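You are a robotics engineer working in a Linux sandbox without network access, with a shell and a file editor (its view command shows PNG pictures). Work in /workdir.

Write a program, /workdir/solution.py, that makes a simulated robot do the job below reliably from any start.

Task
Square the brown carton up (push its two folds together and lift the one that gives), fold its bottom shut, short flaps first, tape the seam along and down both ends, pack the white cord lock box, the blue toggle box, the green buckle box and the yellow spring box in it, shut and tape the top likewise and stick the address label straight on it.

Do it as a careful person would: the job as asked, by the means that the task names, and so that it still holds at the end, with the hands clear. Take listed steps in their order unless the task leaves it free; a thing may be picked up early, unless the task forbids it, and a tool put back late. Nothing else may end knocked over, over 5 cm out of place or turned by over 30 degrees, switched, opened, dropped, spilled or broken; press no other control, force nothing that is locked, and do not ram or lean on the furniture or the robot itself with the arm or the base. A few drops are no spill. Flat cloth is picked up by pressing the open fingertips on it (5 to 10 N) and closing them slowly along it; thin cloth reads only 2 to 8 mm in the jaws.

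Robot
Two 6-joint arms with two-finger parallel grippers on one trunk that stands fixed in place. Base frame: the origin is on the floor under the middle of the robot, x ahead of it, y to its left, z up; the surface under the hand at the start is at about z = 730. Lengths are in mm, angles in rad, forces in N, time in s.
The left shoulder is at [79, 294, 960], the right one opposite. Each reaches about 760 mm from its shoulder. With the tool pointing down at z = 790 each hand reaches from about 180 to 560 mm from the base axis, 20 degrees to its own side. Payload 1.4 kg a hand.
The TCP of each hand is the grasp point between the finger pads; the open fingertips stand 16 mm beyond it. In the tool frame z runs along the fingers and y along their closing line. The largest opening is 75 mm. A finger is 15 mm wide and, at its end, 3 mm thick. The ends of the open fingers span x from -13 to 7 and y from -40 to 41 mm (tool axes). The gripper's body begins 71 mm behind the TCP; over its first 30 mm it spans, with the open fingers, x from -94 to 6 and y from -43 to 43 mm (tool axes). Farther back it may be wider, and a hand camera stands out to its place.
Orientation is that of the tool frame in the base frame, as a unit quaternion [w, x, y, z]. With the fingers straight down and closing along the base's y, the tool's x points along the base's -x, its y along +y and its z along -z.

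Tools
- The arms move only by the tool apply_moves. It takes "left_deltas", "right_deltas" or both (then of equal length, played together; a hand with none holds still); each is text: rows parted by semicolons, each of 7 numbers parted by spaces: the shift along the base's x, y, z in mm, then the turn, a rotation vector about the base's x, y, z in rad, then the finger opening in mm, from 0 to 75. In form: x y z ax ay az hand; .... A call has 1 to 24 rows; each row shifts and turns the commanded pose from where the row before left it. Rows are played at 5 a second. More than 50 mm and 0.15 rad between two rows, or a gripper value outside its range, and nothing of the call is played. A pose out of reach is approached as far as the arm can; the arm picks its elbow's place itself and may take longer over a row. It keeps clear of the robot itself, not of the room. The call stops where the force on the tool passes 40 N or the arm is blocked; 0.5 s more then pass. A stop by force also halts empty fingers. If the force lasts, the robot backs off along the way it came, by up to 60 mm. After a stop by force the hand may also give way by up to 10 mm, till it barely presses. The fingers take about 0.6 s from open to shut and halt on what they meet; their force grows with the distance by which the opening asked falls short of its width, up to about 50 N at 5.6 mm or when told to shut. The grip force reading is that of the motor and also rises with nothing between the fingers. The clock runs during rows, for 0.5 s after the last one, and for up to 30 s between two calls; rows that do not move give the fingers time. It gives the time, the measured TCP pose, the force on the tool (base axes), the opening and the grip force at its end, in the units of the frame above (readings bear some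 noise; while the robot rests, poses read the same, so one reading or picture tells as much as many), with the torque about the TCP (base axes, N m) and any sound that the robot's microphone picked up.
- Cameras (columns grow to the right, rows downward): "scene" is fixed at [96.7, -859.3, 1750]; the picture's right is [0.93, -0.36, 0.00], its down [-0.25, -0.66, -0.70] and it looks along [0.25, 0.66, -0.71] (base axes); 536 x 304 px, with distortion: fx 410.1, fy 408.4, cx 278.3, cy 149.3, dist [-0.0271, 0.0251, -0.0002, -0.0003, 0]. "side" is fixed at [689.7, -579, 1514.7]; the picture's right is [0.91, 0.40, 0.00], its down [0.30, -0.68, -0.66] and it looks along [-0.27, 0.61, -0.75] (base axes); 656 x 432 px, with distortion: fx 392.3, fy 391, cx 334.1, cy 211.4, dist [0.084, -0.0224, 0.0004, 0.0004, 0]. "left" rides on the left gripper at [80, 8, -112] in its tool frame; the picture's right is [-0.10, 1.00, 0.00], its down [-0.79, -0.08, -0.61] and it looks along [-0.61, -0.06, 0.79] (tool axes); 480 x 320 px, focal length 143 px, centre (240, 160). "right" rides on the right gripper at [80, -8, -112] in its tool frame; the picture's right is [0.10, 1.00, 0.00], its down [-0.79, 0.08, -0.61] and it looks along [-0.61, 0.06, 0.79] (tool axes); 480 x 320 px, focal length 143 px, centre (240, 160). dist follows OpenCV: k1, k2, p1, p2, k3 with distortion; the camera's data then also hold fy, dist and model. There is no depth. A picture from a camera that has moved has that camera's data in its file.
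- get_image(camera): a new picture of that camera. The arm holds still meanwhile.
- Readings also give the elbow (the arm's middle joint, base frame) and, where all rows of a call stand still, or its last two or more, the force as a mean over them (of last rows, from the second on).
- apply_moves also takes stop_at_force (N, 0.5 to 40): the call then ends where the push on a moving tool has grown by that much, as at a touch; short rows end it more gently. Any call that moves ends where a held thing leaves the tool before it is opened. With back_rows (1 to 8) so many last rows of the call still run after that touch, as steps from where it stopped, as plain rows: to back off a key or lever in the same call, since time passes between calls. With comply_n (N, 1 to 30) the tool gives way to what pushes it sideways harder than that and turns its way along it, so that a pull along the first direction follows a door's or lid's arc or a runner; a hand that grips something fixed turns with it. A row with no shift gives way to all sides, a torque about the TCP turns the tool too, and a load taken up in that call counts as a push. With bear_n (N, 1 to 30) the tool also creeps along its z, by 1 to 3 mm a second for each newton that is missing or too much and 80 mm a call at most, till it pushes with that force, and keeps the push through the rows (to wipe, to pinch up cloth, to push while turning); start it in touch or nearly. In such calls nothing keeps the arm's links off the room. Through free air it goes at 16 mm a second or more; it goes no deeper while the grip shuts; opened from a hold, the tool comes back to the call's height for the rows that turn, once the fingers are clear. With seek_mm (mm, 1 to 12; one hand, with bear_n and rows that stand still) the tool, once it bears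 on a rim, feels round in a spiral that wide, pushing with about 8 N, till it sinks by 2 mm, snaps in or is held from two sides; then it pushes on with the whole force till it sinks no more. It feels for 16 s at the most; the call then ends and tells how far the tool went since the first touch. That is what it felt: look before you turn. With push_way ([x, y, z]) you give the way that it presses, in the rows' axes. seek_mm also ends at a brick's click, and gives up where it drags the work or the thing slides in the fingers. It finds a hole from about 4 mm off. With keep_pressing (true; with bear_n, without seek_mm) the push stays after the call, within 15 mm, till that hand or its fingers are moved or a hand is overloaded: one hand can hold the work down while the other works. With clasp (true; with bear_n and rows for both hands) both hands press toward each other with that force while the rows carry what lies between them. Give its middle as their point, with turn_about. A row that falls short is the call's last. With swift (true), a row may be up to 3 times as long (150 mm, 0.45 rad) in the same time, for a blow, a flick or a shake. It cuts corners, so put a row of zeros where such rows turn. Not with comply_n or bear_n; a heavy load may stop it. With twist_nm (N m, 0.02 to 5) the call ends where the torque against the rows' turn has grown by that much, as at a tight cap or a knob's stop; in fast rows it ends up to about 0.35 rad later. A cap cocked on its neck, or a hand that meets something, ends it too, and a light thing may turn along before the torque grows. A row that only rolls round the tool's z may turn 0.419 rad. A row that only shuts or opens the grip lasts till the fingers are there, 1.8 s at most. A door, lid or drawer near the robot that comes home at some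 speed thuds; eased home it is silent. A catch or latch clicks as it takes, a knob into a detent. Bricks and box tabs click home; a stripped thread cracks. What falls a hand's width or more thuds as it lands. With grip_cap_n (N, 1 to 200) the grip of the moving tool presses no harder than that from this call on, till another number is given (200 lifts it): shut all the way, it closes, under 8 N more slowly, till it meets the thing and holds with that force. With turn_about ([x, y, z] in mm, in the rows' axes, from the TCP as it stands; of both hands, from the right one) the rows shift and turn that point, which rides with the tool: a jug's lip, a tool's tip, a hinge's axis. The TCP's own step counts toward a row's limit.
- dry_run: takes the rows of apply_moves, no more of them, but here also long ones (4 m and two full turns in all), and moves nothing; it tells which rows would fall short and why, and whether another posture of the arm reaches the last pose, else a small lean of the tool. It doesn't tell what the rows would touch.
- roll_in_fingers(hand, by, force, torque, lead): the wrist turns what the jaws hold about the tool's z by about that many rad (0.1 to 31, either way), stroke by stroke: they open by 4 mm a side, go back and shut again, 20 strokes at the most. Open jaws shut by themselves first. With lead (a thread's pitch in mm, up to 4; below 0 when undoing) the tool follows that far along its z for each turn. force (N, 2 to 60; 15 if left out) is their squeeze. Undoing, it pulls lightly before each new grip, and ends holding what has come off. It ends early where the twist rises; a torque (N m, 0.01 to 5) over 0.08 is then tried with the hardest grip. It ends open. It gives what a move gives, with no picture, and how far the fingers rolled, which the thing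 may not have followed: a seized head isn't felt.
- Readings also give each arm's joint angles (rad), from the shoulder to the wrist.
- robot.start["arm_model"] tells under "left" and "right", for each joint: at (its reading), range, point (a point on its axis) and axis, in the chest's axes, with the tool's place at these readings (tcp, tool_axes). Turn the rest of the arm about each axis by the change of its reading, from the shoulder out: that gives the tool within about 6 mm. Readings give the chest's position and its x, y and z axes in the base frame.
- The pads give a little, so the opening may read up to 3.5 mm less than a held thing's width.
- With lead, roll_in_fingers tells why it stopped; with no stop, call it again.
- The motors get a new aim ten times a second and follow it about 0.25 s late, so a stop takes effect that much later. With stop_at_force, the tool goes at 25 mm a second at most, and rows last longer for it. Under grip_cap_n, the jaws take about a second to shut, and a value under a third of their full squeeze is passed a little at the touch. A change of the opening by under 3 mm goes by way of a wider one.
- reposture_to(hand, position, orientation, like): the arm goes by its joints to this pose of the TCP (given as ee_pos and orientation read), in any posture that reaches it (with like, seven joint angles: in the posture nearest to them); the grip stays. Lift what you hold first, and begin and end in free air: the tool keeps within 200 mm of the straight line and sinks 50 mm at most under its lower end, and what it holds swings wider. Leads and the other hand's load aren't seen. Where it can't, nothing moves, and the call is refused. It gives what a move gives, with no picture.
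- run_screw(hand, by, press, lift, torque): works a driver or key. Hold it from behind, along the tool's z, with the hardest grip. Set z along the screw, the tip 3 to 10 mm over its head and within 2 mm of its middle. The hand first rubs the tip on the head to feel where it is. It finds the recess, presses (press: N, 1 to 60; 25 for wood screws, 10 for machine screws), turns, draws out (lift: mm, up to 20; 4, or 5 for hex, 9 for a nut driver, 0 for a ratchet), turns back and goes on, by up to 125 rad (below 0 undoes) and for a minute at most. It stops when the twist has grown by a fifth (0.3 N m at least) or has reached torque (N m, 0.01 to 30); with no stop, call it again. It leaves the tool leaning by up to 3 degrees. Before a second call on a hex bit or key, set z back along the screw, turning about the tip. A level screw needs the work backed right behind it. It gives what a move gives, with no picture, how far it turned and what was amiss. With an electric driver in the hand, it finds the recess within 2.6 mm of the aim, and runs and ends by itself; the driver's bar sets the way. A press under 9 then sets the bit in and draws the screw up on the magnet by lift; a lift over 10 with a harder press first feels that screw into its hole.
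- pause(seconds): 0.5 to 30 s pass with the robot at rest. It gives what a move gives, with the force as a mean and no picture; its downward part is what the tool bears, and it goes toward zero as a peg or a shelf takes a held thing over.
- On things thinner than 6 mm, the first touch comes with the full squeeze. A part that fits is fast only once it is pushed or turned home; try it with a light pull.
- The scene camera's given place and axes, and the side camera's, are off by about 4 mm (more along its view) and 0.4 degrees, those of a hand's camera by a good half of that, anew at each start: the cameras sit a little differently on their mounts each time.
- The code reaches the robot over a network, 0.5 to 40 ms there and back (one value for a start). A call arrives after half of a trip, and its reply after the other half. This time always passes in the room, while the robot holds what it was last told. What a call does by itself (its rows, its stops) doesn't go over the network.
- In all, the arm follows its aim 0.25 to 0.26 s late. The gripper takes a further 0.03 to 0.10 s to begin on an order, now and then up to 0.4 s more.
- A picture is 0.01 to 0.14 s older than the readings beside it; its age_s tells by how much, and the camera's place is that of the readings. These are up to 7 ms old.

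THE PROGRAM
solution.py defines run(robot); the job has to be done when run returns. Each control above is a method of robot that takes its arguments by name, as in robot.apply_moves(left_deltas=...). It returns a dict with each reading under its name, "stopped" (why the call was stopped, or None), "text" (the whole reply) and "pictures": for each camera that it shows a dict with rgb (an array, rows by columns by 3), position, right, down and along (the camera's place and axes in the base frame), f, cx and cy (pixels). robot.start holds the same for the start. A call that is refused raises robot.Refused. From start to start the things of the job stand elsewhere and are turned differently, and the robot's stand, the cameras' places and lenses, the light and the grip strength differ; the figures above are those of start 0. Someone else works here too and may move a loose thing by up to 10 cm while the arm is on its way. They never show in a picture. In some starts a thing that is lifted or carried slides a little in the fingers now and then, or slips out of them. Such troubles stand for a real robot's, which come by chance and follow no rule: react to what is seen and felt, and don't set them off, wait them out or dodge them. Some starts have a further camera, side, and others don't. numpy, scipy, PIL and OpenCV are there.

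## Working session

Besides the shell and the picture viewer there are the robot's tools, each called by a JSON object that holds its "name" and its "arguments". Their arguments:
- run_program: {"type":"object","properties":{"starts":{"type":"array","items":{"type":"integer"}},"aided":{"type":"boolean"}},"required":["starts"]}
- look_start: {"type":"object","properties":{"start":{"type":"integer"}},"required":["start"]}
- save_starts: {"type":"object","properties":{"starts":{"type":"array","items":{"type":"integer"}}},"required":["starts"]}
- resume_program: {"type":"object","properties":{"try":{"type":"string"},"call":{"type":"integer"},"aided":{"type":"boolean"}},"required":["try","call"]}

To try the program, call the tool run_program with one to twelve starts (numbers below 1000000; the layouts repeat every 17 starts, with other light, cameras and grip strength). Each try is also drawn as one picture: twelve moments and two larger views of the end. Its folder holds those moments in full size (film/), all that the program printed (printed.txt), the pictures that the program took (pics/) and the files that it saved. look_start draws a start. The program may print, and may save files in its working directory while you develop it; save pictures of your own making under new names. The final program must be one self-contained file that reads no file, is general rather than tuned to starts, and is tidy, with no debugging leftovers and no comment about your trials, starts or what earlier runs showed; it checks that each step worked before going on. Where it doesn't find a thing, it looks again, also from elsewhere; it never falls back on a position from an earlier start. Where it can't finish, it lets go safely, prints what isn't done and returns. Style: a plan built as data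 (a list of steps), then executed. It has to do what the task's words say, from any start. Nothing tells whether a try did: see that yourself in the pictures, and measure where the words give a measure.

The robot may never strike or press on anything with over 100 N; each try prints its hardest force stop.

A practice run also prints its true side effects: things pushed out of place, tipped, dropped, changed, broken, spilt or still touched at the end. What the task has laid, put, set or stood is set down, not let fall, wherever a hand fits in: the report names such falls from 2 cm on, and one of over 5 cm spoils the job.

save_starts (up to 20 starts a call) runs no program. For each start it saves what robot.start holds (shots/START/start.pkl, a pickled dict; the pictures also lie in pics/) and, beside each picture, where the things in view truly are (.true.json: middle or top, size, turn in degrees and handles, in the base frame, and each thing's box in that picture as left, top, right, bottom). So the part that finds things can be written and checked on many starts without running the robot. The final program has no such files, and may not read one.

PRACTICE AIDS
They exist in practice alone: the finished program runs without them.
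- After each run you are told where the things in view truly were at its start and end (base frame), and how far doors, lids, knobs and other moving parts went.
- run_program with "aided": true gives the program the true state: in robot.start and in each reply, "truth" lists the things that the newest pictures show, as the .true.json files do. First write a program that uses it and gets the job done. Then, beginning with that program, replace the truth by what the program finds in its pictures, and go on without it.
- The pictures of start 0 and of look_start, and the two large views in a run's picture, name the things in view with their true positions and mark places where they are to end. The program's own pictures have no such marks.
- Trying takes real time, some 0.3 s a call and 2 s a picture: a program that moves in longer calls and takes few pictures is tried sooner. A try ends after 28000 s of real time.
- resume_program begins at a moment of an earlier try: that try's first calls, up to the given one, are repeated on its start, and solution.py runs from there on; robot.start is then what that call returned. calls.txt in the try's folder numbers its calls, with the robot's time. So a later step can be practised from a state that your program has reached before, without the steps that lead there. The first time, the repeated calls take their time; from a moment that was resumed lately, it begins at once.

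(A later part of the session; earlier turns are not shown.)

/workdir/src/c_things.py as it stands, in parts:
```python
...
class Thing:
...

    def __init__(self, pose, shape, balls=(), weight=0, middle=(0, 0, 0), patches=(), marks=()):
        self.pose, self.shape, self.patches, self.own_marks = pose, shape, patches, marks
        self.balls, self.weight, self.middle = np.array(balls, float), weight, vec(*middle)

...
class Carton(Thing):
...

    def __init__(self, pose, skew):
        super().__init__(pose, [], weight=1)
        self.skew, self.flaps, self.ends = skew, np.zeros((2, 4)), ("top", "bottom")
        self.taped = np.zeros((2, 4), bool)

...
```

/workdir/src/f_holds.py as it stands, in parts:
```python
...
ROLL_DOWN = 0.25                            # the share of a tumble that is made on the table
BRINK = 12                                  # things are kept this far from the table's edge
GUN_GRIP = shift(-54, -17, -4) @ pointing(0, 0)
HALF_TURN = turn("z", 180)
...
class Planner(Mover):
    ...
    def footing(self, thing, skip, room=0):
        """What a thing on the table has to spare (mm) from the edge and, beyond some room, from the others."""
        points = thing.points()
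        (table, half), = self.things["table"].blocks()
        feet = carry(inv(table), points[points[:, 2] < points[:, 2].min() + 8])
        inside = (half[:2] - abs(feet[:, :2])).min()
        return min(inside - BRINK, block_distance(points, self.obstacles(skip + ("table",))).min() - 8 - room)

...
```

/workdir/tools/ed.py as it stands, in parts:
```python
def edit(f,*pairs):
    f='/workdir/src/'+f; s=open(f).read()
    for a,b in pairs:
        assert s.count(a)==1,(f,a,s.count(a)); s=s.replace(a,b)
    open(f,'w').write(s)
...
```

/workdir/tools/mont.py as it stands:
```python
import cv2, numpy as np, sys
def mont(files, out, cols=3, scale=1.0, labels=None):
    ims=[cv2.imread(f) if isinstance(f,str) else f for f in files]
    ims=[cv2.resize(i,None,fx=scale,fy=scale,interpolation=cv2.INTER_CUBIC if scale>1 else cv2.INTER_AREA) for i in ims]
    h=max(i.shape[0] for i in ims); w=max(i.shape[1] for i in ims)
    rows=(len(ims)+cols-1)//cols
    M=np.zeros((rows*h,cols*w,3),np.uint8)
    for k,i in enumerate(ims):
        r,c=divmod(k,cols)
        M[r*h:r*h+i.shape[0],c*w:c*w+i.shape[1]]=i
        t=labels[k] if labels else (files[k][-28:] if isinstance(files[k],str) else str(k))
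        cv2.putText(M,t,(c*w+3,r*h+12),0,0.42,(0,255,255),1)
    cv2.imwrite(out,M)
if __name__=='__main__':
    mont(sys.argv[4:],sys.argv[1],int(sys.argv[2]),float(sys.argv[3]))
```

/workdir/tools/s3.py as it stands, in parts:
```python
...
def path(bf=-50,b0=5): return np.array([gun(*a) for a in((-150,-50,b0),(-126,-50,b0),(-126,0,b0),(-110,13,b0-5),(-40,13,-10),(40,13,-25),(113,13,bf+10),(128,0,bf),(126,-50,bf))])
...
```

```bash
cd /workdir && sed -n 1,290p src/h_steps.py
```

```text
# ---------------------------------------------------------------------------
# The steps of the job
# ---------------------------------------------------------------------------

CREASE_TIME = 14                            # seconds that a fold is held to make it stay
SHORT_PUSH, LONG_PUSH = 4.5, 8
SLIDING = 3                                 # pull that a thing under a fingertip needs
LOOSE = (*BOXES, "gun")

# The hand that takes a loose thing, its opening on the way there, the thing's width,
# and the place (x, y, yaw) where it is least in the way.
Handling = collections.namedtuple("Handling", "hand gap width aside")
HANDLING = {"gun": Handling("right", GUN_GAP, 22, (390, -480, 75)),
            **dict.fromkeys(BOXES, Handling("left", OPEN - 3, 50, (380, 420, 0)))}

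# Where the carton is worked on: the hand poses that must be possible there, the ideal
# place (x, y, yaw) and the yaws that are tried.
Station = collections.namedtuple("Station", "needs ideal yaws")
SQUARING = Station(Planner.squaring_poses, (420, -90, 90), range(60, 121, 10))
FOLDING = Station(functools.partial(Planner.folding_poses, packed=False), (410, -50, 100), range(70, 131, 15))
TAPING = Station(Planner.taping_poses, (440, 0, 105), range(90, 136, 15))
HALF_TURNED = Station(functools.partial(Planner.turning_poses, motion=turn("z", -95)), (460, 0, 45), (40, 45, 52))
TURNED = Station(Planner.taping_poses, (450, 0, -50), (-42, -50, -58))
TUMBLING = Station(functools.partial(Planner.turning_poses, motion=turn("x", 90)), (425, -20, 90), (80, 90, 100))
FILLING = Station(Planner.filling_poses, (410, 60, 90), range(75, 121, 15))
CLOSING = FILLING._replace(needs=functools.partial(Planner.folding_poses, packed=True))
LABELLING = Station(Planner.label_poses, (450, 0, 90), range(60, 131, 10))


class Job(Watcher):
    def get_ready(self):
        self.survey()
        self.gun_home, self.packed = self.things["gun"], []

    @contextlib.contextmanager
    def without(self, names):
        """Plan as if some things were out of the way."""
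        self.ignored = names
        yield
        self.ignored = ()

    def loose(self):
        """The loose things that are on the table, the nearest first."""
        return sorted(set(LOOSE) & set(self.things), key=lambda name: norm(origin(self.things[name].pose)))

    def park(self, hand):
        """Take a hand out of the way, to its own side."""
        x, y, z, lean = combinations((230, 280, 340), (260, 320, 380), (980, 1040, 1120), (20, 40))
        poses = shift(x, -SIGN[hand] * y, z) @ pointing(0, lean)
        choice = self.choose(hand, poses[:, None], OPEN, abs(y - 350) / 20 + abs(x - 280) / 50 + z / 100,
                             held=self.arms[hand].held, beside=self.standing_balls(OTHER[hand]))
        if choice.merit > 0:
            self.travel(hand, choice.poses[0])

    def reach(self, *choices):
        """Bring hands to the first poses of their choices, one after the other."""
        def hindered(choice):
            poses, room = (choice.poses, 3 * ROOM) if len(choices) == 1 else (choice.poses[0], ROOM)
            return ball_distance(self.sweep(choice.hand, poses, choice.gap, self.arms[choice.hand].held),
                                 self.standing_balls(OTHER[choice.hand])) < room

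        if min(choice.merit for choice in choices) <= -6:
            raise NoRoom("no room for the hands")
        order = sorted(choices, key=hindered)
        for attempt in range(3):
            try:
                if attempt or hindered(order[0]):
                    self.park(OTHER[order[0].hand])
                for choice in order:
                    self.travel(choice.hand, choice.poses[0], None if self.arms[choice.hand].held else choice.gap)
                return
            except NoWay:
                order.reverse()
        raise NoWay("no free way for the hands")

    def approach(self, name, *choices):
        """Bring hands to a thing. Gives their poses, adjusted to what is seen from there."""
        before = self.things[name].pose
        self.reach(*choices)
        after = self.confirm(name).pose
        distance, angle = apart(before, after)
        if distance > 12 or angle > 7:
            raise Trouble(f"the {name} has moved")
        return [after @ inv(before) @ choice.poses for choice in choices]

    def stand_clear(self):
        for hand in HANDS:
            with contextlib.suppress(NoWay):
                self.park(hand)

    def recover(self):
        """After a mishap: leave off pushing, back away and set down what is held."""
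        self.ignored, self.unknown = (), []
        self.move({hand: [Aim(arm.pose(), arm.aim.gap)] for hand, arm in self.arms.items()}, SLOW, dwell=3)
        carrying = {hand: arm for hand, arm in self.arms.items() if arm.held and arm.held.name in LOOSE}
        for hand, arm in carrying.items():
            if self.opening(hand) < HANDLING[arm.held.name].width / 2:
                self.things[arm.held.name], arm.held = fallen(arm.held.at(arm.pose() @ arm.held.pose)), None
        self.nudge({hand: 25 * Z - 25 * arm.aim.pose[:3, 2] for hand, arm in self.arms.items()}, SLOW)
        for hand, arm in carrying.items():
            if arm.held:
                self.put(hand, arm.held.rest)
        self.stand_clear()

    # -- Loose things --------------------------------------------------------

    def pick(self, name, choice):
        """Take a thing from the table, with the first two poses of a choice."""
        hand, gap, width, _ = HANDLING[name]
        arm, grip = self.arms[hand], self.approach(name, choice._replace(gap=gap))[0][1]
        self.move({hand: [Aim(grip @ shift(z=-40), gap)]}, 10, dwell=1)
        self.settle(hand)
        self.move({hand: [Aim(grip, gap)]}, 10, dwell=1)
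        self.grip(hand, 0)
        if abs(self.opening(hand) - width) > 6:
            self.grip(hand, gap)
            raise Trouble(f"the fingers missed the {name}")
        thing = self.things.pop(name)
        arm.held = thing.at(inv(grip) @ thing.pose, name=name, rest=thing.pose)
        self.nudge({hand: 45 * Z - 25 * arm.aim.pose[:3, 2]}, 10)

    def put(self, hand, pose):
        """Set down what a hand holds."""
        arm = self.arms[hand]
        name, gap = arm.held.name, HANDLING[arm.held.name].gap
        tool = pose @ inv(arm.held.pose)
        self.travel(hand, moved(tool, 45 * Z - 15 * tool[:3, 2]))
        self.move({hand: [Aim(moved(tool, 20 * Z)), Aim(tool)]}, SLOW, dwell=1)
        self.things[name], arm.held = arm.held.at(pose), None
        self.move({hand: [Aim(tool)]}, dwell=2)
        self.grip(hand, gap)
        self.move({hand: [Aim(tool @ HOVER, gap)]})

    def relocate(self, name, suitable, ideal=None):
        """Move a box or the gun to a suitable place, near an ideal one or else off to the side."""
        hand, gap, _, aside = HANDLING[name]
        grips, cost = gun_grips() if name == "gun" else box_grips((0, 15), range(-20, 51, 10), range(-24, 25, 8))

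        def needs(place):
            yield self.pick_poses(hand, name, grips, gap, cost, [self.things[name], place])

        for _ in range(2):
            if self.pick_poses(hand, name, grips, gap).merit < 3:
                self.pull_nearer(name)
        ideal = ideal or aside
        yaws = ideal[2] + (np.arange(-180, 180, 20) if name == "gun" else np.arange(-100, 101, 25))
        places = self.free_places(name, self.things[name], ideal, yaws, (300, 540), 10)
        goal = self.best_place(filter(suitable, places), needs)
        if goal is None:
            raise NoRoom(f"no place for the {name}")
        self.pick(name, next(needs(goal)))
        self.put(hand, goal.pose)
        self.see(name)

    def lay_ready(self, name, poses_for):
        """See to it that a thing lies where it can be taken with certain poses, and give those."""
        if poses_for(self.see(name)).merit < 4:
            self.relocate(name, lambda place: poses_for(place).merit > 10)
        return poses_for(self.things[name])

    def make_room(self, names, way, choices):
        """Clear some loose things from where the hands and the carton are going to be."""
        balls = np.vstack([self.sweep(choice.hand, choice.poses, choice.gap) for choice in choices]
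                          + [np.pad(moment.points(), ((0, 0), (0, 1))) for moment in way[1:]])

        def room(thing):
            return (block_distance(balls[:, :3], thing.blocks()) - balls[:, 3]).min()

        for name in self.loose():
            if name in names and room(self.things[name]) < ROOM and room(self.see(name)) < ROOM:
                self.relocate(name, lambda place: room(place) > ROOM + 8)

    # -- Moving the carton ---------------------------------------------------

    def suits(self, station, carton, least):
        """Whether the carton can be worked on where it is."""
        return (min(station.yaws) - 12 < yaw_of(carton.pose) < max(station.yaws) + 12
                and self.footing(carton, ("carton",)) > -8
                and all(choice.merit > least for choice in station.needs(self, carton)))

    def place_carton(self, station):
        """See to it that the carton is at a station."""
        for least in (AMPLE / 2, 1, 0, -3):
            if self.suits(station, self.see("carton"), least):
                return
            self.move_carton(station)
        raise Trouble("the carton does not get to its place")

    def move_carton(self, station, tumble=0):
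        """Clear a place for a station and move the carton there, or as far toward it as one hold allows."""
        carton = self.see("carton")
        for name in self.loose():
            with contextlib.suppress(Trouble):
                self.confirm(name)
        flat = carton.skew < -80
        way_to = functools.partial(sliding_way if flat else carton_way, carton)

        def holds(way):
            for hand in HANDS:
                yield (self.drag_poses(hand, "carton", way, (-SIGN[hand] * 130, 2 * CARD, 0)) if flat
                       else self.clasp_poses(hand, way))

        def search(station, tumble, least):
            def needs(place):
                yield from station.needs(self, place.tidied())
                way = way_to(place)
                if min(self.footing(moment, ("carton",)) for moment in way[2:-1]) > -12:
                    yield from holds(way)
                else:
                    yield Choice(-100, None, None, None)

            places = self.free_places("carton", carton.at(carton.pose @ turn("x", tumble)), *station[1:],
                                      room=14 if tumble else 4)
            goal = self.best_place(places, needs, least)
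            return goal and (way_to(goal), list(needs(goal)))

        yaw = (yaw_of(carton.pose) + station.ideal[2]) / 2
        halfway = TUMBLING if tumble else Station(lambda *_: (), (*station.ideal[:2], yaw), (yaw - 12, yaw, yaw + 12))
        for wish in ((station, tumble, AMPLE / 2), (station, tumble, 0), (halfway, 0, 0)):
            for names in ((), BOXES, LOOSE):
                with self.without(names):
                    found = search(*wish)
                with contextlib.suppress(NoRoom):
                    if found:
                        self.make_room(names, *found)
                        return (self.drag if flat else self.clasp)("carton", found[0], list(holds(found[0])))
        raise Trouble("no place to work on the carton")

    def tumble(self, station, end):
        """Give the carton a quarter turn about its length, toward having a given end up."""
        carton = self.see("carton")
        rises = carton.at(carton.pose @ turn("x", -90)).tidied().upper_end() == end
        self.move_carton(station, -90 if rises else 90)

    def drag(self, name, way, choices):
        """Slide a thing over the table, under shut fingertips or pinched between open ones."""
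        poses, gap = dict(zip([choice.hand for choice in choices], self.approach(name, *choices))), choices[0].gap
        push = Z * (0 if gap else -8)
        self.move({hand: [Aim(poses[hand][1], gap), Aim(poses[hand][1], 0, push)] for hand in poses}, SLOW, dwell=3)
        self.things[name] = way[-1]
        self.move({hand: [Aim(pose, 0, push + SLIDING * unit(origin(pose - before)))
                          for before, pose in zip(poses[hand][1:], poses[hand][2:-1])] for hand in poses}, SLOW)
        self.move({hand: [Aim(self.arms[hand].pose()), Aim(self.arms[hand].pose(), gap)] for hand in poses}, SLOW, dwell=3)
        self.nudge(dict.fromkeys(poses, 45 * Z))

    def pull_nearer(self, name):
        """Slide a thing that lies too far off to be lifted toward the arm."""
        thing, (hand, gap, _, _) = self.things[name], HANDLING[name]
        home = azimuth(origin(ARM_BASE[hand]) - origin(thing.pose))
        ways = [sliding_way(thing, thing.at(moved(thing.pose, length * heading(home + aside))))
                for length in (130, 90, 50) for aside in (0, 20, -20, 40, -40, 60, -60)]

        def hold(way):
            if name == "gun":
                return self.drag_poses(hand, name, way, HANDLE_END, [yaw_of(thing.pose)], [0], gap)
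            return self.drag_poses(hand, name, way, BOX_HALF * Z)

        way = max(ways, key=lambda way: min(8, hold(way).merit, *(self.footing(moment, (name,)) for moment in way[1:])))
        self.drag(name, way, [hold(way)])
        self.see(name)

    def clasp(self, name, way, choices):
        """Carry the carton between the two hands."""
        carton, poses = way[0], dict(zip(HANDS, self.approach(name, *choices)))
        squeeze = 5 + 1.3 * carton.weight
        paths = {}
        for hand in HANDS:
            bearing = [0] + [carton.weight / 2] * (len(way) - 3) + [0, 0]
            paths[hand] = [Aim(pose, 0, lift * Z - squeeze * wall[:3, 0])
                           for pose, wall, lift in zip(poses[hand][1:], clasped_walls(hand, way), bearing)]
        self.move({hand: [Aim(poses[hand][1])] + paths[hand][:2] for hand in HANDS}, SLOW)
        self.move({hand: paths[hand][2:-2] for hand in HANDS}, 12)
        self.things["carton"] = way[-1].tidied()
        self.move({hand: [*paths[hand][-2:], Aim(poses[hand][-2]), Aim(poses[hand][-1])] for hand in HANDS}, SLOW)

    # -- Squaring up ---------------------------------------------------------

    def diagonal(self, carton, angle):
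        """The direction from the right fold to the left one."""
        return bed_of(carton)[:3, :3] @ unit(-origin(right_fold(angle)))

    def open_carton(self):
        """Push the two folds together and lift the right one."""
        carton = self.see("carton")
        angles = [angle for angle, _ in OPENING]
        left, right = self.approach("carton", self.stop_poses(carton, angles), self.lift_poses(carton))
        carton = self.things["carton"]
        pushes = [push * self.diagonal(carton, angle) for angle, push in OPENING]
```

```bash
cd /workdir && sed -n 291,540p src/h_steps.py; cat src/i_plan.py
```

```text
        paths = {"left": [Aim(pose, 0, -0.8 * push * vec(1, 1, 0) - 6 * Z) for pose, push in zip(left[1:], pushes)],
                 "right": [Aim(pose, 0, push + min(angle / 6, 3) * Z)
                           for pose, push, angle in zip(right[2:], pushes, angles)]}
        self.set_stop(left, [Aim(pose) for pose in right[:2]])
        for k in range(len(OPENING)):
            self.move({hand: paths[hand][k:k + 1] for hand in HANDS}, SLOW, dwell=2)
            self.peek("opening")
            gave = self.lag("right") @ carton.pose[:3, 0] < 22
            if not gave:
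                break
        self.wait(6)
        self.move({"left": [Aim(left[k + 1], 0, -3 * Z)],
                   "right": [Aim(pose) for pose in right[k + 2:-5 if gave else 1:-1]]}, SLOW)
        self.things["carton"] = carton.opened(25 if gave else 2)
        along = carton.pose[:3, 0]
        self.nudge({"left": 10 * along + 15 * Z, "right": -25 * along}, SLOW)
        self.nudge({"left": 30 * Z, "right": 50 * Z})

    def set_stop(self, poses, right):
        """Stand the left fingers on the table, while the right hand goes through some aims."""
        self.move({"left": [Aim(poses[0]), Aim(moved(poses[1], 20 * Z))], "right": right[:1]}, SLOW, dwell=1)
        self.settle("left")
        self.move({"left": [Aim(poses[1]), Aim(poses[1], 0, -6 * Z)], "right": right[1:]}, SLOW, dwell=1)

    def overbend_carton(self):
        """Take the risen fold well past square, so that it springs back to square."""
        carton = self.see("carton")
        angles = np.linspace(carton.skew + 90, OVERBEND[0], 6)
        left, right = self.approach("carton", self.stop_poses(carton, angles), self.hook_poses(carton, angles))
        along = carton.pose[:3, 0]
        self.set_stop(left, [Aim(pose, OPEN) for pose in right[:2]])
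        self.move({"left": [Aim(pose, 0, -3 * along - 5 * Z) for pose in left[1:]],
                   "right": [Aim(pose, OPEN, 2 * along) for pose in right[2:-len(OVERBEND)]]}, SLOW)
        self.peek("hooked")
        bearing = [Aim(pose, OPEN, -4 * Z, vec(0, OPEN / 2, TIP)) for pose in right[-len(OVERBEND):]]
        self.move({"right": bearing[:1], "left": [Aim(left[-1])]}, SLOW)
        self.nudge({"left": 25 * along + 15 * Z}, SLOW)
        self.things["carton"] = carton.opened(OVERBEND[0])
        self.park("left")
        self.peek("left off")
        self.move({"right": bearing[1:]}, SLOW)
        self.wait(3)
        self.peek("over")
        self.move({"right": [Aim(aim.pose, OPEN) for aim in bearing[-2::-1]]}, SLOW)
        self.nudge({"right": 60 * Z})
        self.things["carton"] = carton.opened(90)

    # -- Folding -------------------------------------------------------------

    def fold_short_flaps(self, packed):
        carton = self.see("carton")
        most = {"left": 180, "right": ON_STACK if packed else 180}
        choices = [self.short_flap_poses(hand, carton, most[hand]) for hand in HANDS]
        paths = {}
        poses = dict(zip(HANDS, self.approach("carton", *choices)))
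        for hand in HANDS:
            angles = np.minimum(SHORT_FOLD, most[hand])
            pushes = np.where(angles < SHORT_FOLD, 8, np.where(angles > 0, SHORT_PUSH, 1))
            paths[hand] = [Aim(pose, 0, -push * carton.flap(OWN_END[hand], angle)[:3, 0])
                           for pose, angle, push in zip(poses[hand], angles, pushes)][1:]
        self.move(paths, 10)
        self.wait(CREASE_TIME)
        self.peek("short held")
        self.move({hand: [Aim(pose) for pose in poses[hand][-2:1:-1]] for hand in HANDS}, 10)
        self.things["carton"] = carton.folded({0: 92, 2: 58 if packed else 92})

    def fold_long_flap(self, side, packed):
        carton = self.see("carton")
        hand, push, hold = self.long_flap_poses(carton, side, packed)
        helper, (push, hold) = OTHER[hand], self.approach("carton", push, hold)
        down = -15 * Z if packed else np.zeros(3)
        self.move({hand: [Aim(push[1])], helper: [Aim(hold[1]), Aim(hold[1], 0, down)]}, SLOW)

        def round_crease(pose):
            x, _, z = point_of(inv(carton.flap(side, 0)) @ pose @ inv(AT_TIP)).T
            return np.arctan2(-x, z)

        def bear(angle, slope):
            k, share = divmod(np.interp(angle, LONG_FOLD, np.linspace(0, len(push) - 1.001, len(push))), 1)
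            force = -strength * carton.flap(side, np.clip(slope, 25, 90))[:3, 0]
            self.move({hand: [Aim(blend(*push[int(k):][:2], share), 0, force)],
                       helper: [Aim(hold[1], 0, down - force * vec(1, 1, 0))]}, SLOW, dwell=1)
            pose = moved(self.arms[hand].pose(), self.lag(helper) * vec(1, 1, 0))
            return np.interp(round_crease(pose), round_crease(push), LONG_FOLD)

        carton, strength, angle = self.things["carton"], LONG_PUSH, 0
        for _ in range(12):
            before, angle = angle, bear(angle + 18, angle + 12)
            strength = np.clip(strength + (before + 16 - angle) / 8, LONG_PUSH - 2, LONG_PUSH + 7)
            self.peek("fold %.0f %.1f" % (angle, strength))
            if angle > 80:
                break
        strength += 1
        if bear(90, angle + 8) < 76:
            self.peek("failed")
            raise Trouble("the long flap does not fold")
        self.wait(CREASE_TIME)
        self.peek("long held")
        self.move({helper: [Aim(hold[1]), Aim(hold[0])]}, SLOW)
        self.move({hand: [Aim(pose) for pose in push[:-6:-1]]}, SLOW)
        self.things["carton"] = carton.folded({0: 90, 2: 90, side: 53})

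    # -- Taping --------------------------------------------------------------

    def take_gun(self):
        self.pick("gun", self.lay_ready("gun", lambda place: self.pick_poses("right", "gun", TAPING_GRIP[None],
                                                                           GUN_GAP, places=[place])))

    def tape(self):
        """Lay a strip up the right end and along the seam, and cut it on the far edge."""
        right = self.arms["right"]
        carton = self.see("carton")
        self.take_gun()
        straddle = self.approach("carton", *self.taping_poses(carton, right.held))[1]

        def roll(place, push=(0, 0), off=(0, 0, 0)):
            return Aim(gun_on(carton, *np.add(STROKE[place], off)) @ inv(right.held.pose), 0,
                       push[0] * carton.pose[:3, 0] + push[1] * Z, point_of(right.held.pose, *ROLLER))

        self.move({"left": [Aim(moved(straddle[1], 30 * Z), OPEN), Aim(moved(straddle[1], 15 * Z), OPEN, -10 * Z),
                            Aim(straddle[1], OPEN, -(17 if carton.taped[0].any() else 24) * Z)]}, SLOW, dwell=2)
        carton = self.things["carton"] = self.things["carton"].shut()
        if self.confirm("carton").flaps[0].min() < 80 or apart(carton.pose, self.things["carton"].pose)[0] > 10:
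            raise Trouble("the flaps are not held down")
        self.see_held("right")
        self.move({"right": [roll("before")]}, SLOW, dwell=1)
        self.settle("right")
        self.move({"right": [roll("start")]}, 6)
        self.steer("right", [roll("start", (5, 0)), roll("rise", (5, 0), (0, -22, 0)), roll("rise", (4.5, 0))])
        self.move({"right": [roll("rise", off=(-3, 0, 0)), roll("rise", off=(-5, 20, 0)),
                             roll("on", off=(-16, 9, 0)), roll("on", off=(0, 8, 0))]}, 6, dwell=1)
        self.settle("right")
        trim = self.steer("right", [roll("on", (0, -3)), roll("on", (0, -6.5)),
                                    roll("tacked", (0, -6.5), (-35, 0, 0)), roll("tacked", (0, -6.5))])
        self.peek("tacked")
        self.move({"left": [Aim(straddle[1], OPEN), Aim(straddle[0], OPEN)]}, SLOW)
        self.park("left")
        self.steer("right", [roll("off", (0, -6.5), (-45 * k, 0, 3 * k)) for k in (2, 1, 0)], trim)
        self.move({"right": [roll("off", (1, -1), (12, 0, -10)), roll("cut", (0, -1), (0, 12, 0)), roll("cut", (0, -2))]}, 6)
        self.peek("cut")
        self.move({"right": [roll("cut"), roll("cut", off=(10, 70, 10))]}, SLOW)
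        self.put("right", right.held.rest)
        if self.tape_shows():
            self.things["carton"].taped[0, OWN_END["right"]] = True

    # -- Packing -------------------------------------------------------------

    def next_box(self, carton):
        """The first box that can be laid ready for packing, and the poses for that."""
        for name in sorted(set(BOXES) & set(self.things), key=BOXES.index):
            with contextlib.suppress(NoRoom):
                return name, self.lay_ready(name, functools.partial(self.packing_poses, carton, len(self.packed), name))
        raise Trouble("no box can be taken")

    def pack(self):
        name, choice = self.next_box(self.see("carton"))
        self.pick(name, choice)
        arm = self.arms["left"]
        way = choice.poses[2:] @ arm.held.pose
        self.travel("left", choice.poses[2])
        self.see_held("left")
        distance, angle = apart(way[0] @ inv(arm.held.pose), choice.poses[2])
        if distance > 14 or angle > 12:
            raise Trouble(f"the {name} has slid in the fingers")
        way, = self.approach("carton", choice._replace(poses=way @ inv(arm.held.pose)))
        self.move({"left": [Aim(pose) for pose in way]}, 10, dwell=1)
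        self.peek("in")
        if norm(self.lag("left")) > 14:
            self.move({"left": [Aim(pose) for pose in way[::-1]]}, 10)
            raise Trouble(f"the {name} does not go in")
        box, arm.held = arm.held.at(way[-1] @ arm.held.pose), None
        self.packed.append(name)
        self.things["carton"].weight += 0.8
        self.grip("left", BOX_GAP)
        self.move({"left": [Aim(pose, BOX_GAP) for pose in way[-2::-1]]})
        self.peek("packed", name, self.track(name, box, self.views_of(box)), self.views_of(box))

    # -- The label -----------------------------------------------------------

    def take_label(self, hold):
        hand, arm = hold.hand, self.arms[hold.hand]
        poses, = self.approach("label", hold._replace(gap=LABEL_GAP))
        self.move({hand: [Aim(pose, LABEL_GAP) for pose in poses[:2]]}, SLOW, dwell=1)
        self.settle(hand)
        self.grip(hand, 0)
        label = self.things.pop("label")
        arm.held = label.at(inv(poses[1]) @ label.pose, name="label")
        self.move({hand: [Aim(poses[2])]}, 5)

    def stick_label(self):
        carton = self.see("carton")
        if "label" in self.things:
            self.see("label")
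            self.label_hold = self.label_poses(carton), carton.pose
            self.take_label(self.label_hold[0][0])
        (hold, press), planned = self.label_hold
        hand, helper, arm = hold.hand, press.hand, self.arms[hold.hand]
        over, on, off = self.approach("carton", hold._replace(poses=carton.pose @ inv(planned) @ hold.poses[3:]))[0]
        self.move({hand: [Aim(on), Aim(on, 0, -1.5 * Z)]}, 6)
        label, pressing = arm.held.at(on @ arm.held.pose), on @ inv(hold.poses[4]) @ press.poses
        along = label.pose[:3, 0]

        def dab(place):
            pose = moved(pressing[1], (place - 5) * along)
            return [Aim(moved(pose, 25 * Z)), Aim(pose), Aim(pose, 0, -11 * Z)]

        self.travel(helper, moved(pressing[0], LABEL_THIRD * along), 0)
        self.peek("laid", "label", self.track("label", label, self.views_of(label)), self.views_of(label))
        self.move({helper: dab(LABEL_THIRD)}, SLOW, dwell=3)
        self.move({helper: dab(LABEL_THIRD)[::-1] + dab(5)}, SLOW, dwell=3)
        arm.held = None
        self.move({hand: [Aim(moved(on, 6 * Z), 12)]}, dwell=3)
        self.move({hand: [Aim(off, 12)]}, 4)
        self.nudge({hand: 20 * Z - 50 * along})
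        self.move({helper: dab(5)[::-1] + dab(-LABEL_THIRD)}, SLOW, dwell=3)
        self.move({helper: dab(-LABEL_THIRD)[::-1]}, SLOW)
        self.things["stuck label"] = label.at(moved(label.pose, -2.5 * Z))

    def return_gun(self):
        """Lay the gun where it was found, or as near to that as can be."""
        home = self.gun_home.pose
        if apart(self.see("gun").pose, home)[0] > 20:
            self.relocate("gun", lambda place: True, (*origin(home)[:2], yaw_of(home)))

    # -- Checks --------------------------------------------------------------

    def is_open(self, angle):
        return self.see("carton").skew + 90 > angle

    def stands(self, *ends):
        return self.see("carton").upper_end() in ends

    def is_folded(self, *sides):
        return self.see("carton").flaps[0, sides].min() > 35

    def has_strips(self, count):
        return self.things["carton"].taped[0].sum() >= count

    def is_turned(self):
        return self.see("carton").taped[0, OWN_END["left"]]

    def is_packed(self, count):
        return len(self.packed) >= count

    def is_labelled(self):
        if "stuck label" not in self.things:
            return False
        place = inv(self.see("carton").pose) @ self.see("stuck label").pose
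        return abs(wrap(yaw_of(place), 180)) < 6 and (abs(origin(place)[:2]) < (50, 40)).all()


# ---------------------------------------------------------------------------
# The plan
# ---------------------------------------------------------------------------

# A step brings the carton to its station, does its action and makes its check.
# If that goes wrong, it is tried again with other poses.
Step = collections.namedtuple("Step", "what station action check", defaults=(None,))
call = operator.methodcaller
TRIES = 5


def shutting(end, station, packed):
    """The steps that fold an end of the carton shut and tape it."""
    return [
        Step(f"fold the short {end} flaps", station, call("fold_short_flaps", packed), call("is_folded", *SHORT_SIDES)),
        Step(f"fold the far {end} flap", station, call("fold_long_flap", FAR, packed), call("is_folded", FAR)),
        Step(f"fold the near {end} flap", station, call("fold_long_flap", NEAR, False), call("is_folded", NEAR)),
        Step(f"tape the {end} from one end", TAPING, call("tape"), call("has_strips", 1)),
        Step("turn the carton round", HALF_TURNED, call("move_carton", TURNED), call("is_turned")),
        Step(f"tape the {end} from the other end", TAPING, call("tape"), call("has_strips", 2)),
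    ]


PLAN = [
    Step("find the things", None, call("get_ready")),
    Step("open the flat carton", SQUARING, call("open_carton"), call("is_open", 12)),
    Step("square the carton up", None, call("overbend_carton"), call("is_open", 82)),
    Step("stand the carton bottom up", None, call("tumble", FOLDING, "bottom"), call("stands", "bottom")),
    *shutting("bottom", FOLDING, packed=False),
    Step("lay the carton on its side", TUMBLING, call("tumble", TUMBLING, "top"), call("stands", None, "top")),
    Step("stand the carton top up", None, call("tumble", FILLING, "top"), call("stands", "top")),
    *[Step(f"pack box {count} of 4", FILLING, call("pack"), call("is_packed", count)) for count in (1, 2, 3, 4)],
    *shutting("top", CLOSING, packed=True),
    Step("stick the address label on", LABELLING, call("stick_label"), call("is_labelled")),
    Step("put the tape gun back", None, call("return_gun")),
    Step("take the hands away", None, call("stand_clear")),
]


def perform(job, step):
    """Do a step of the plan. Tells whether it worked."""
    for tries in range(TRIES):
        try:
            if tries and step.check and step.check(job):
                return True
            job.whim = 4 * tries
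            if step.station and not any(arm.held for arm in job.arms.values()):
                job.place_carton(step.station)
            step.action(job)
            if not step.check or step.check(job):
                return True
            print(f"{step.what}: not yet as it should be")
        except (Trouble, job.robot.Refused) as trouble:
            print(f"{step.what}: {trouble}")
            with contextlib.suppress(Trouble, job.robot.Refused):
                job.recover()
    return False


def run(robot):
    job = Job(robot)
    for number, step in enumerate(PLAN):
        if not perform(job, step):
            print("Not done:", "; ".join(later.what for later in PLAN[number:]))
            return
    print("The carton is packed, taped and labelled.")
```

```bash
cd /workdir && cat dev.py solution.py tools/fake.py tools/all.sh tools/reg.py tools/lg tools/ed.py
```

```text
"""development harness: loads src/*.py into one namespace, counts calls, saves/resumes state"""
import glob,pickle,sys,time,types,os
sys.path[:0]=['/workdir','/workdir/tools']
S=types.ModuleType('core'); sys.modules['core']=S
for f in sorted(glob.glob(os.environ.get('SRC','/workdir/src')+'/*.py')): exec(compile(open(f).read(),f,'exec'),S.__dict__)
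from core import *
import lib0
np.set_printoptions(precision=1,suppress=True,linewidth=200)
def log(*a):
    with open('log.txt','a') as f: print(*a,file=f)
class Tap:
    def __init__(s,r,n=0): s.r=r; s.n=n; s.start=r.start; s.Refused=r.Refused; s.truth=r.start.get('truth',[]); s.pics=0; s.t0=time.time(); s.limit=1e9
    def __getattr__(s,k):
        f=getattr(s.r,k)
        def g(**kw):
            if time.time()-s.t0>s.limit: raise Quit('time')
            try: r=f(**kw)
            except s.Refused as e: log('  !! refused',s.n,k,str(e)[:200]); raise
            s.n+=1
            if k=='get_image': s.truth=r.get('truth',[]); s.pics+=1
            else:
                for l in r['text'].split('\n'):
                    if l and not l.startswith(('left_','right_','chest','t:')) and 'joints allow' not in l and 'stops so far' not in l: log('  !!',s.n,l[:200])
            return r
        return g
class Quit(Exception): pass
def TT(m): return {t['name'].replace('brown carton ',''):t for t in m.robot.truth}
def true_carton(T):
    o,R,th,fl,e=lib0.carton_from_truth(T); P=np.eye(4); P[:3,:3]=R; P[:3,3]=o+R@vec(-75*cos(th),1.75+75*sin(th),0)
    c=Carton(P,th-90); c.flaps=np.array([[fl.get(k+e,np.nan) for k in 'lbrf'] for e in 'tb'])
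    if R[2,2]<-.7: c.pose=P@turn('x',180); c.skew=-c.skew; c.flaps=c.flaps[::-1][:,[0,3,2,1]]
    if abs(R[2,2])>.7 and c.pose[1,0]<0: c.pose=c.pose@turn('z',180); c.flaps=np.roll(c.flaps,2,1)
    return c
def rundir(run,start): return '/workdir/runs/%03d_start%d'%(int(run),int(start))
def slim(v):
    w=copy.copy(v); w.lens={k:x for k,x in v.lens.items() if k!='rgb'}; w.rgb=w.colours=None; w.png=cv2.imencode('.png',np.ascontiguousarray(v.lens['rgb'],np.uint8))[1]; return w
def fat(w,d):
    pass
    w.lens['rgb']=cv2.imdecode(w.png,1) if hasattr(w,'png') else cv2.imread(picfile(d,int(w.file[:3])))[:,:,::-1].copy(); w.rgb=cv2.GaussianBlur(w.lens['rgb'],(0,0),.7); w.colours=w.sort_colours(); return w
def dump(m,file,**more):
    w=copy.copy(m); w.robot=None; w.views={}; w.seen=set(); w.reply={k:v for k,v in m.reply.items() if k not in('arm_model','truth')}
    pickle.dump(dict(m=w,truth=m.robot.truth,n=m.robot.n,**more),open(file,'wb'))
def look(run,start,n):
    """a logged look: dict with m, views, name, sighting, truth"""
    d=rundir(run,start); o=pickle.load(open(sorted(glob.glob('%s/v%03d*.pk'%(d,int(n))))[0] if str(n).isdigit() else '%s/v%s.pk'%(d,n),'rb')); o['views']=[fat(v,d) for v in o['views']]; o['T']={t['name'].replace('brown carton ',''):t for t in o['truth']}; return o
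PP=lambda t:'%.0f,%.0f/%.0f'%(*origin(t.pose)[:2],yaw_of(t.pose))
def cstr(c): return PP(c)+' sk%.0f %s'%(c.skew,c.flaps[0].round())+(' tilt %.0f'%np.degrees(np.arccos(min(1,c.pose[2,2]))) if .05<c.pose[2,2]<.999 else ' lies'*bool(c.lies()))
def tcarton(m):
    try: return true_carton(TT(m))
    except Exception: return None
def gun_truth(m):
    g=TT(m).get('red tape gun'); a=m.arms['right']
    if not g or not a.held or a.held.name!='gun': return None
    c,R=lib0.gun_from_truth(g,(a.pose()@a.held.pose)[:3,:3]); P=shift(*c); P[:3,:3]=R; return P
class Dev(Job):
    SNAP=()
    def view_of(m,name,picture):
        v=super().view_of(name,picture); v.file='%03d_%s'%(m.robot.n,name); return v
    def peek(m,note,name=None,s=None,views=None):
        head='#%d %.0fs %s'%(m.robot.n,m.reply['t'],note)
        if name is None:
            txt=' '.join('%s%s%s'%(h[0].upper(),-m.lag(h).round(),np.round(m.reply[h+'_wrist_force'])) for h in HANDS)
            if note in m.SNAP:
                m.robot.get_image(camera='side' if 'side' in m.cams else 'scene'); c=tcarton(m); txt+=' true '+cstr(c) if c else ''
                if c and (P:=gun_truth(m)) is not None: P=inv(c.pose)@P; txt+=' roller %s swing %.0f axis %s'%((point_of(P,*ROLLER)-TOP*Z).round(),np.degrees(np.arcsin(-P[0,0])),(P[:3,2]*57.3).round())
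            return log(head,txt)
        dump(m,'v%03d%s.pk'%(m.robot.n,name[:3]+note[0]),views=[slim(v) for v in views],name=name,sighting=s)
        if note=='tape': return log(head,(s*10).round())
        t=TT(m).get({'gun':'red tape gun','label':'address label','stuck label':'address label'}.get(getattr(s.thing,'name',name),getattr(s.thing,'name',name)))
        txt='%s %d/%d d%.1f %s '%(name.split()[0],s.found,s.missed,s.doubt,''.join(v.file.split('_')[1][0] for v in views))
        if name=='carton':
            c=tcarton(m); txt+=cstr(s.thing)
            if c: txt+=' err %s %.1f sk%.0f fl%s'%((origin(s.thing.pose)-origin(c.pose)).round(),wrap(yaw_of(s.thing.pose)-yaw_of(c.pose),180),c.skew,c.flaps[0].round())+(' TILT' if .05<c.pose[2,2]<.999 else '')
        else:
            txt+=PP(s.thing)
            if t: txt+=' err %s %.1f'%((origin(s.thing.pose)-t['centre']).round(),wrap(yaw_of(s.thing.pose)-t['yaw']-90*('label' in t['name']),180))+(' tilt %d'%t['tilt'] if t['tilt'] else '')
        log(head,txt)
    def put(m,h,pose): log('#%d put'%m.robot.n,m.arms[h].held.name.split()[0],PP(m.arms[h].held.at(pose))); super().put(h,pose)
    def drag(m,n,way,c): log('#%d drag'%m.robot.n,n,PP(way[-1]),[round(x.merit) for x in c]); super().drag(n,way,c)
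    def clasp(m,n,way,c): log('#%d clasp'%m.robot.n,PP(way[-1]),[round(x.merit) for x in c]); super().clasp(n,way,c)
def drive(robot,last=99,troubles=3,minutes=60,resume=None,snap=(),first=None):
    """run the plan with logging; resume=(run,start,step)"""
    cv2.setNumThreads(1); Dev.SNAP=snap; k0=0; count=[0]
    if resume:
        o=pickle.load(open('%s/step%02d.pk'%(rundir(*resume[:2]),resume[2]),'rb')); m=o['m']; m.robot=Tap(robot,o['n']); k0=resume[2]
    else: m=Dev(Tap(robot)); m.cams=list(robot.start['pictures'])
    m.robot.limit=minutes*60
    def say(*a):
        log('#%d TROUBLE'%m.robot.n,*a); print('#%d'%m.robot.n,*a); count[0]+=1
        if count[0]>=troubles: raise Quit('troubles')
    S.print=say
    try:
        if first: first(m)
        for k in range(k0,min(last+1,len(PLAN))):
            log('== %d %s #%d %.0fs real %.0f cpu %.0f'%(k,PLAN[k].what,m.robot.n,m.reply['t'],time.time()-m.robot.t0,time.process_time())); dump(m,'step%02d.pk'%k)
            if not perform(m,PLAN[k]): raise Quit('failed')
        k+=1; dump(m,'step%02d.pk'%k); end='done'
    except Quit as e: end=str(e)
    except Exception:
        import traceback; log(traceback.format_exc()); end=traceback.format_exc()[-300:]
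    txt='END step %d %s #%d sim %.0f real %.0f cpu %.0f pics %d'%(k,end,m.robot.n,m.reply['t'],time.time()-m.robot.t0,time.process_time(),m.robot.pics); log(txt); print(txt)

def cam_pose(p):
    P=shift(*p['position']); P[:3,:3]=np.c_[p['right'],p['down'],p['along']]; return P
COL=np.array([(140,170,200),(170,130,80),(230,140,20),(255,0,0),(255,255,0),(0,200,0),(0,0,255),(255,255,255),(150,150,150),(30,30,30),(150,80,90)],np.uint8)
def draw(v,things,s=1.0,classes=False,reach=3):
    im=cv2.resize((COL[v.colours] if classes else v.lens['rgb'])[:,:,::-1],None,fx=s,fy=s,interpolation=cv2.INTER_CUBIC).copy()
    cv2.drawContours(im,cv2.findContours(cv2.resize(np.isfinite(v.screen).astype(np.uint8),im.shape[1::-1],interpolation=0),cv2.RETR_LIST,cv2.CHAIN_APPROX_NONE)[0],-1,(255,0,255),1)
    for t in things:
        for col,bl in t.looks():
            E=edge_points(bl)[:,0]; mm=v.match(col,bl,getattr(v,'scr',[]),reach); v.rim=mm.expected
            for u in v.project(E[getattr(v,'rim',slice(None))]): cv2.circle(im,tuple(((u+.5)*s-.5).round().astype(int).tolist()),1,(0,0,255),-1)
            for u in v.project(E[mm.index]): cv2.circle(im,tuple(((u+.5)*s-.5).round().astype(int).tolist()),1,(0,255,0),-1)
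    return im[::-1,::-1].copy() if v.camera.arm else im
def zoom(v,things,centre,half,classes=False,size=300,reach=3):
    c=v.project(np.array([centre],float))[0]; r=max(12,half*v.focal[0]/((centre-origin(v.pose))@v.pose[:3,2])); s=size/2/r
    im=draw(v,things,s,classes,reach)
    if v.camera.arm: im=im[::-1,::-1]
    im[[0,-1]]=im[:,[0,-1]]=0; im=cv2.getRectSubPix(np.ascontiguousarray(im),(size,size),tuple(((c+.5)*s).tolist()))
    return im[::-1,::-1].copy() if v.camera.arm else im
def picfile(d,n):
    """the runner's file of the picture taken by call n"""
    calls=[int(l.split()[0]) for l in open(d+'/calls.txt') if 'get_image' in l]; F=sorted((f for f in glob.glob(d+'/pics/*.png') if not os.path.basename(f).startswith('000')),key=lambda f:int(os.path.basename(f).split('_')[0]))
    return F[calls.index(n)-len(calls)]
import os; os.environ['OMP_NUM_THREADS']=os.environ['OPENBLAS_NUM_THREADS']='1'
import sys; sys.path.insert(0,'/workdir')
from dev import *
def run(robot): drive(robot,troubles=3,minutes=22,snap=('opening','hooked','over','short held','long held','failed','tacked','cut','in'))
"""dry test of the job's logic with an ideal robot and ideal sight: fake.py layouts..."""
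import sys; sys.path[:0]=['/workdir','/workdir/tools']
import dev; from dev import *
from lay import start,truth
from sv import true,load,ST
def send(m,commands):
    for h,rows in commands.items():
        a=m.arms[h]; a.command=rows[-1][0]; a.reading=a.settings(a.aim)[0]; g=rows[-1][1]
        m.reply[h+'_finger_gap']=g or (50 if h=='left' else 22)*(not m.reply[h+'_finger_gap']<15)
    m.rows=getattr(m,'rows',0)+len(rows)+2.5
GUNS={3:(480,-380,0),8:(420,-380,0),11:(470,-340,0),14:(570,-340,0),16:(470,-370,0),15:(150,-560,-45)}
def layout(i):
    f='/tmp/lay%d.pk'%i
    if not os.path.exists(f):
        if i in ST: m,V=load(i); m.take_stock(V[:10]); m.take_stock(V)
        else:
            class R: start=start(i)
            m=Watcher(R); V=m.first_look(); m.take_stock(V)
        G=true(i); G.setdefault('gun',GUNS.get(i))
        for n,t in SMALL_THINGS.items():
            if n not in m.things: print('guess',i,n); g=G[n]; m.record(n,t.at(spot(g[0],g[1],t.pose[2,3],g[2] if n in('gun','label') else wrap(g[2],180))))
        pickle.dump({n:t.pose for n,t in m.things.items()},open(f,'wb'))
    return pickle.load(open(f,'rb'))
P=lambda t:'%d,%d/%d'%(*origin(t.pose)[:2],yaw_of(t.pose))
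class Fake(Job):
    send=send; anchor=wait=peek=see_held=track=views_of=lambda *a:0; tape_shows=lambda m:True
    def see(m,n): return m.things[n]
    confirm=see
    def survey(m):
        K={**SMALL_THINGS,'carton':make_flat_carton(),'table':make_table(),'stand':make_stand()}
        for n,p in m.lay.items():
            if n in K: m.record(n,K[n].at(p))
    def put(m,h,pose):
        t=m.arms[h].held
        if pose is not t.rest: print(' %s>%s'%(t.name[:3],P(t.at(pose))),end='')
        super().put(h,pose)
    def drag(m,n,way,c): print(' drag-%s>%s'%(n[:3],P(way[-1])),end=''); super().drag(n,way,c)
    def clasp(m,n,way,c): print(' >%s'%P(way[-1]),end=''); super().clasp(n,way,c)
    def reach(m,*c):
        if min(x.merit for x in c)<3: print(' (merit %.0f)'%min(x.merit for x in c),end='')
        super().reach(*c)
def make(i):
    class R: start=start(i); Refused=ZeroDivisionError
    m=Fake(R); m.lay=layout(i); return m
if __name__=='__main__':
    S.TRIES=2
    for i in map(int,sys.argv[1:]):
        m=make(i); t0=time.time(); print('LAYOUT',i,end=':')
        for k in range(len(PLAN)):
            t1=time.time(); print('' if k%5 else ' [%d]'%k,end=''); r=m.robot; m.robot=None; m.views={}; pickle.dump(m,open('/tmp/f%d_%d.pk'%(i,k),'wb')); m.robot=r
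            if not perform(m,PLAN[k]): print('FAILED',k); break
            if time.time()-t1>10: print(' {%d: %.0fs}'%(k,time.time()-t1),end='')
        print(' cpu %.0f sim %.0f'%(time.time()-t0,getattr(m,'rows',0)/5),flush=True)
#!/bin/bash
# dry run of the given layouts, two at a time
export OMP_NUM_THREADS=1; cd /workdir
echo ${@:-$(seq 0 16)} | tr ' ' '\n' | xargs -P2 -I{} sh -c 'timeout 500 python tools/fake.py {} > /tmp/fake{}.txt 2>&1'
for i in ${@:-$(seq 0 16)}; do cut -c1-900 /tmp/fake$i.txt | tail -6; done
"""reg.py pattern run:start ... -> refit logged looks with the present code; list the bad ones"""
import sys; sys.path[:0]=['/workdir','/workdir/tools']
from dev import *
for a in sys.argv[2:]:
    r,s=a.split(':'); rows=[]; G=[]
    for f in sorted(glob.glob(rundir(r,s)+'/v*.pk')):
        n=os.path.basename(f)[1:-3]
        if n.endswith('cart'): continue
        if 'car' in n:
            o=pickle.load(open(f,'rb')); G.append(origin(o['sighting'].thing.pose)-origin(true_carton({t['name'].replace('brown carton ',''):t for t in o['truth']}).pose))
        if not any(p in n for p in sys.argv[1].split(',')): continue
        o=look(r,s,n); m=o['m']; name=o['name']; m.robot=None
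        if name in SMALL_THINGS: m.things[name]=SMALL_THINGS[name].at(m.things[name].pose)
        x=m.sighting(name,o['views']); t=o['T'].get({'gun':'red tape gun'}.get(name,name)); fl=0
        if name=='carton': c=true_carton(o['T']); P=c.pose; fl=np.nanmax(abs(np.minimum(c.flaps[0],90)-x.thing.flaps[0]))
        else: P=spot(*t['centre'],t['yaw']) if t else x.thing.pose*np.nan
        rows.append((n,x,o['sighting'],origin(x.thing.pose)-origin(P),wrap(yaw_of(x.thing.pose)-yaw_of(P),180),fl))
    g=np.median(G,0); print(a,'gauge',g.round(),len(rows),'looks, clear',sum(clear(x[1],.7) for x in rows),'was',sum(clear(x[2],.7) for x in rows))
    for n,x,old,e,y,fl in rows:
        if clear(x) and (norm(e-g)>4.5 or abs(y)>2.5 or fl>12) or (x.missed>.45*x.found and x.missed>10): print('  ',n,'%d/%d d%.1f (was %d/%d)'%(x.found,x.missed,x.doubt,old.found,old.missed),(e-g).round(),'%.1f fl %.0f'%(y,fl))
#!/bin/bash
# lg run start pattern [from to]
awk -v a=${4:-0} -v b=${5:-99999} '{ if (match($0,/#[0-9]+|!! [0-9]+/)) { s=substr($0,RSTART,RLENGTH); gsub(/[^0-9]/,"",s); n=s+0 } if (n>=a && n<=b) print }' /workdir/runs/$(printf %03d $1)_start$2/log.txt | grep -E "${3:-.}" | grep -v 'heard: rip' | cut -c1-190 | sed -E 's/ +/ /g; s/\.([] ])/\1/g; s/\[ /[/g; s/-0([] ])/0\1/g; s/^(#[0-9]+) [0-9]+s/\1/; s/ (fl)?\[(0|nan|-?[12]) (0|nan|-?[12]) (0|nan|-?[12]) (0|nan|-?[12])\]//g'
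def edit(f,*pairs):
    f='/workdir/src/'+f; s=open(f).read()
    for a,b in pairs:
        assert s.count(a)==1,(f,a,s.count(a)); s=s.replace(a,b)
    open(f,'w').write(s)
def between(f,a,b,new):
    f='/workdir/src/'+f; s=open(f).read(); i=s.index(a); j=s.index(b,i) if b else len(s); open(f,'w').write(s[:i]+new+s[j:])
```

```bash
cd /workdir && for s in 0 1 4 7 8 10; do tail -1 runs/077_start$s/log.txt; done; grep '==' runs/077_start1/log.txt; nproc; free -m; df -h /workdir | tail -1; cat tools/lv.py tools/pc.py tools/map.py
```

```text
END step 1 troubles #208 sim 314 real 548 cpu 33 pics 73
END step 10 time #440 sim 742 real 1321 cpu 74 pics 158
END step 5 troubles #240 sim 375 real 689 cpu 39 pics 88
END step 7 troubles #289 sim 502 real 908 cpu 64 pics 103
END step 5 troubles #268 sim 404 real 690 cpu 43 pics 101
END step 1 troubles #154 sim 231 real 387 cpu 27 pics 53
== 0 find the things #0 0s real 0 cpu 1
== 1 open the flat carton #43 82s real 140 cpu 21
== 2 square the carton up #94 156s real 256 cpu 24
== 3 stand the carton bottom up #117 192s real 332 cpu 24
== 4 fold the short bottom flaps #130 217s real 392 cpu 31
== 5 fold the far bottom flap #157 276s real 519 cpu 42
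== 6 fold the near bottom flap #186 330s real 627 cpu 47
== 7 tape the bottom from one end #223 404s real 737 cpu 57
== 8 turn the carton round #311 552s real 1014 cpu 65
== 9 tape the bottom from the other end #340 596s real 1085 cpu 67
== 10 lay the carton on its side #440 742s real 1320 cpu 73
2
               total        used        free      shared  buff/cache   available
Mem:            3984         320        3513          13         381        3664
Swap:              0           0           0
/dev/vda        252G  3.7G   78G   5% /
"""lv.py half [c] run:start:look ... -> the views of logged looks with the fitted outline"""
import sys; sys.path[:0]=['/workdir','/workdir/tools']
from dev import *
from mont import mont
ims=[]; L=[]; last=[None]*3; C='c' in sys.argv
for a in sys.argv[2+C:]:
    p=a.split(':'); cams=(p+['lrs'])[3]; p=[x or l for x,l in zip(p,last)]; last=p
    o=look(*p); t=getattr(o['sighting'],'thing',None) or o['m'].things['carton']
    for v in o['views']:
        v.scr=o['m'].screens((o['name'],'feeder'*(o['name']=='label')))
        if v.file[4] in cams:
            for c in range(1+C): ims.append(zoom(v,[t],origin(t.pose),float(sys.argv[1]),c,330)); L.append(p[1]+':'+v.file)
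mont(ims,'/workdir/v/m.png',4,1.0,L)
"""pc.py half run:start:call:x,y,z ... -> crops of the runner's pictures"""
import sys,json; sys.path[:0]=['/workdir','/workdir/tools']
from dev import *
from pv import crop
from mont import mont
ims=[]; L=[]; last=[None]*4
for a in sys.argv[2:]:
    p=a.split(':'); p=[x or l for x,l in zip(p+['']*4,last)]; last=p
    f=picfile(rundir(*p[:2]),int(p[2])); c=json.load(open(f[:-3]+'json')); c['rgb']=cv2.imread(f)[:,:,::-1].copy()
    ims.append(crop(c,[float(v) for v in p[3].split(',')],float(sys.argv[1]),400)); L.append(':'.join(p[1:3]))
mont(ims,'/workdir/v/m.png',3 if len(ims)!=4 else 2,1.0,L)
"""top view of planner states: map.py layout[_step] ..."""
import sys; sys.path[:0]=['/workdir','/workdir/tools']
from fake import *
from mont import mont
COL={'white':(255,255,255),'blue':(60,90,255),'green':(0,200,0),'yellow':(240,220,0),'gun':(255,0,0),'carton':(200,140,60),'label':(255,255,255),'feeder':(90,90,90),'stand':(200,200,200),'table':(120,150,170)}
def chart(things,s=.25):
    W,H=1500,1000; im=np.full((int(H*s),int(W*s),3),30,np.uint8)
    px=lambda p:np.c_[(W/2-p[:,1])*s,(H/2-(p[:,0]-420))*s].astype(np.int32)
    for n,t in sorted(things.items(),key=lambda x:x[0]!='table'):
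        if n=='room': continue
        for pose,half in t.blocks()+(ROBOT_BODY[:1] if n=='feeder' else []):
            c=carry(pose,np.transpose(combinations(*[(-1,1)]*3))*half)
            cv2.polylines(im,[cv2.convexHull(px(c))],True,COL.get(n.split()[0],(255,0,255)),1)
    for h in HANDS:
        for r in(2,500): cv2.circle(im,tuple(map(int,px(origin(ARM_BASE[h])[None])[0])),max(2,int(r*s)),(0,90,0),1)
    return im
if __name__=='__main__':
    ims=[]
    for a in sys.argv[1:]:
        if '_' in a: m=pickle.load(open('/tmp/f%s.pk'%a,'rb'))
        else: m=make(int(a)); m.survey()
        ims.append(chart(m.things))
    mont(ims,'/workdir/v/m.png',4,1.0,sys.argv[1:])
```

```bash
cd /workdir && export OMP_NUM_THREADS=1 && python - <<'E'
import sys; sys.path.insert(0,'tools')
from ed import *
edit('f_holds.py',('''BRINK = 12                                  # things are kept this far from the table's edge
''',''),('inside - BRINK,','inside - thing.brink,'))
edit('c_things.py',('''    def __init__(self, pose, shape, balls=(), weight=0,''','''    brink = 12                              # how far it is kept from the table's edge

    def __init__(self, pose, shape, balls=(), weight=0,'''),
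('''    def __init__(self, pose, skew):
''','''    brink = -5

    def __init__(self, pose, skew):
'''))
E
(tools/all.sh 10 14 > /tmp/o1 2>&1 &) ; ls runs/077_start1/*gun* runs/077_start7/*gun* | xargs -n1 basename | tr '\n' ' '; python tools/lv.py 170 c 77:1:263gun$(ls runs/077_start1/v263gun* | head -1 | sed 's/.*gun\(.\).*/\1/')
```

```text
v043gunc.pk v117gunc.pk v130gunc.pk v186gunc.pk v223guns.pk v228gunc.pk v236guns.pk v241gunc.pk v257guns.pk v263gunc.pk v312gunc.pk v325gunc.pk v340guns.pk v346guns.pk v351guns.pk v356gunc.pk v364guns.pk v369gunc.pk v440gunc.pk v041gunc.pk v120gunc.pk v134gunc.pk v246guns.pk v251gunc.pk v267guns.pk v273gunc.pk 
```

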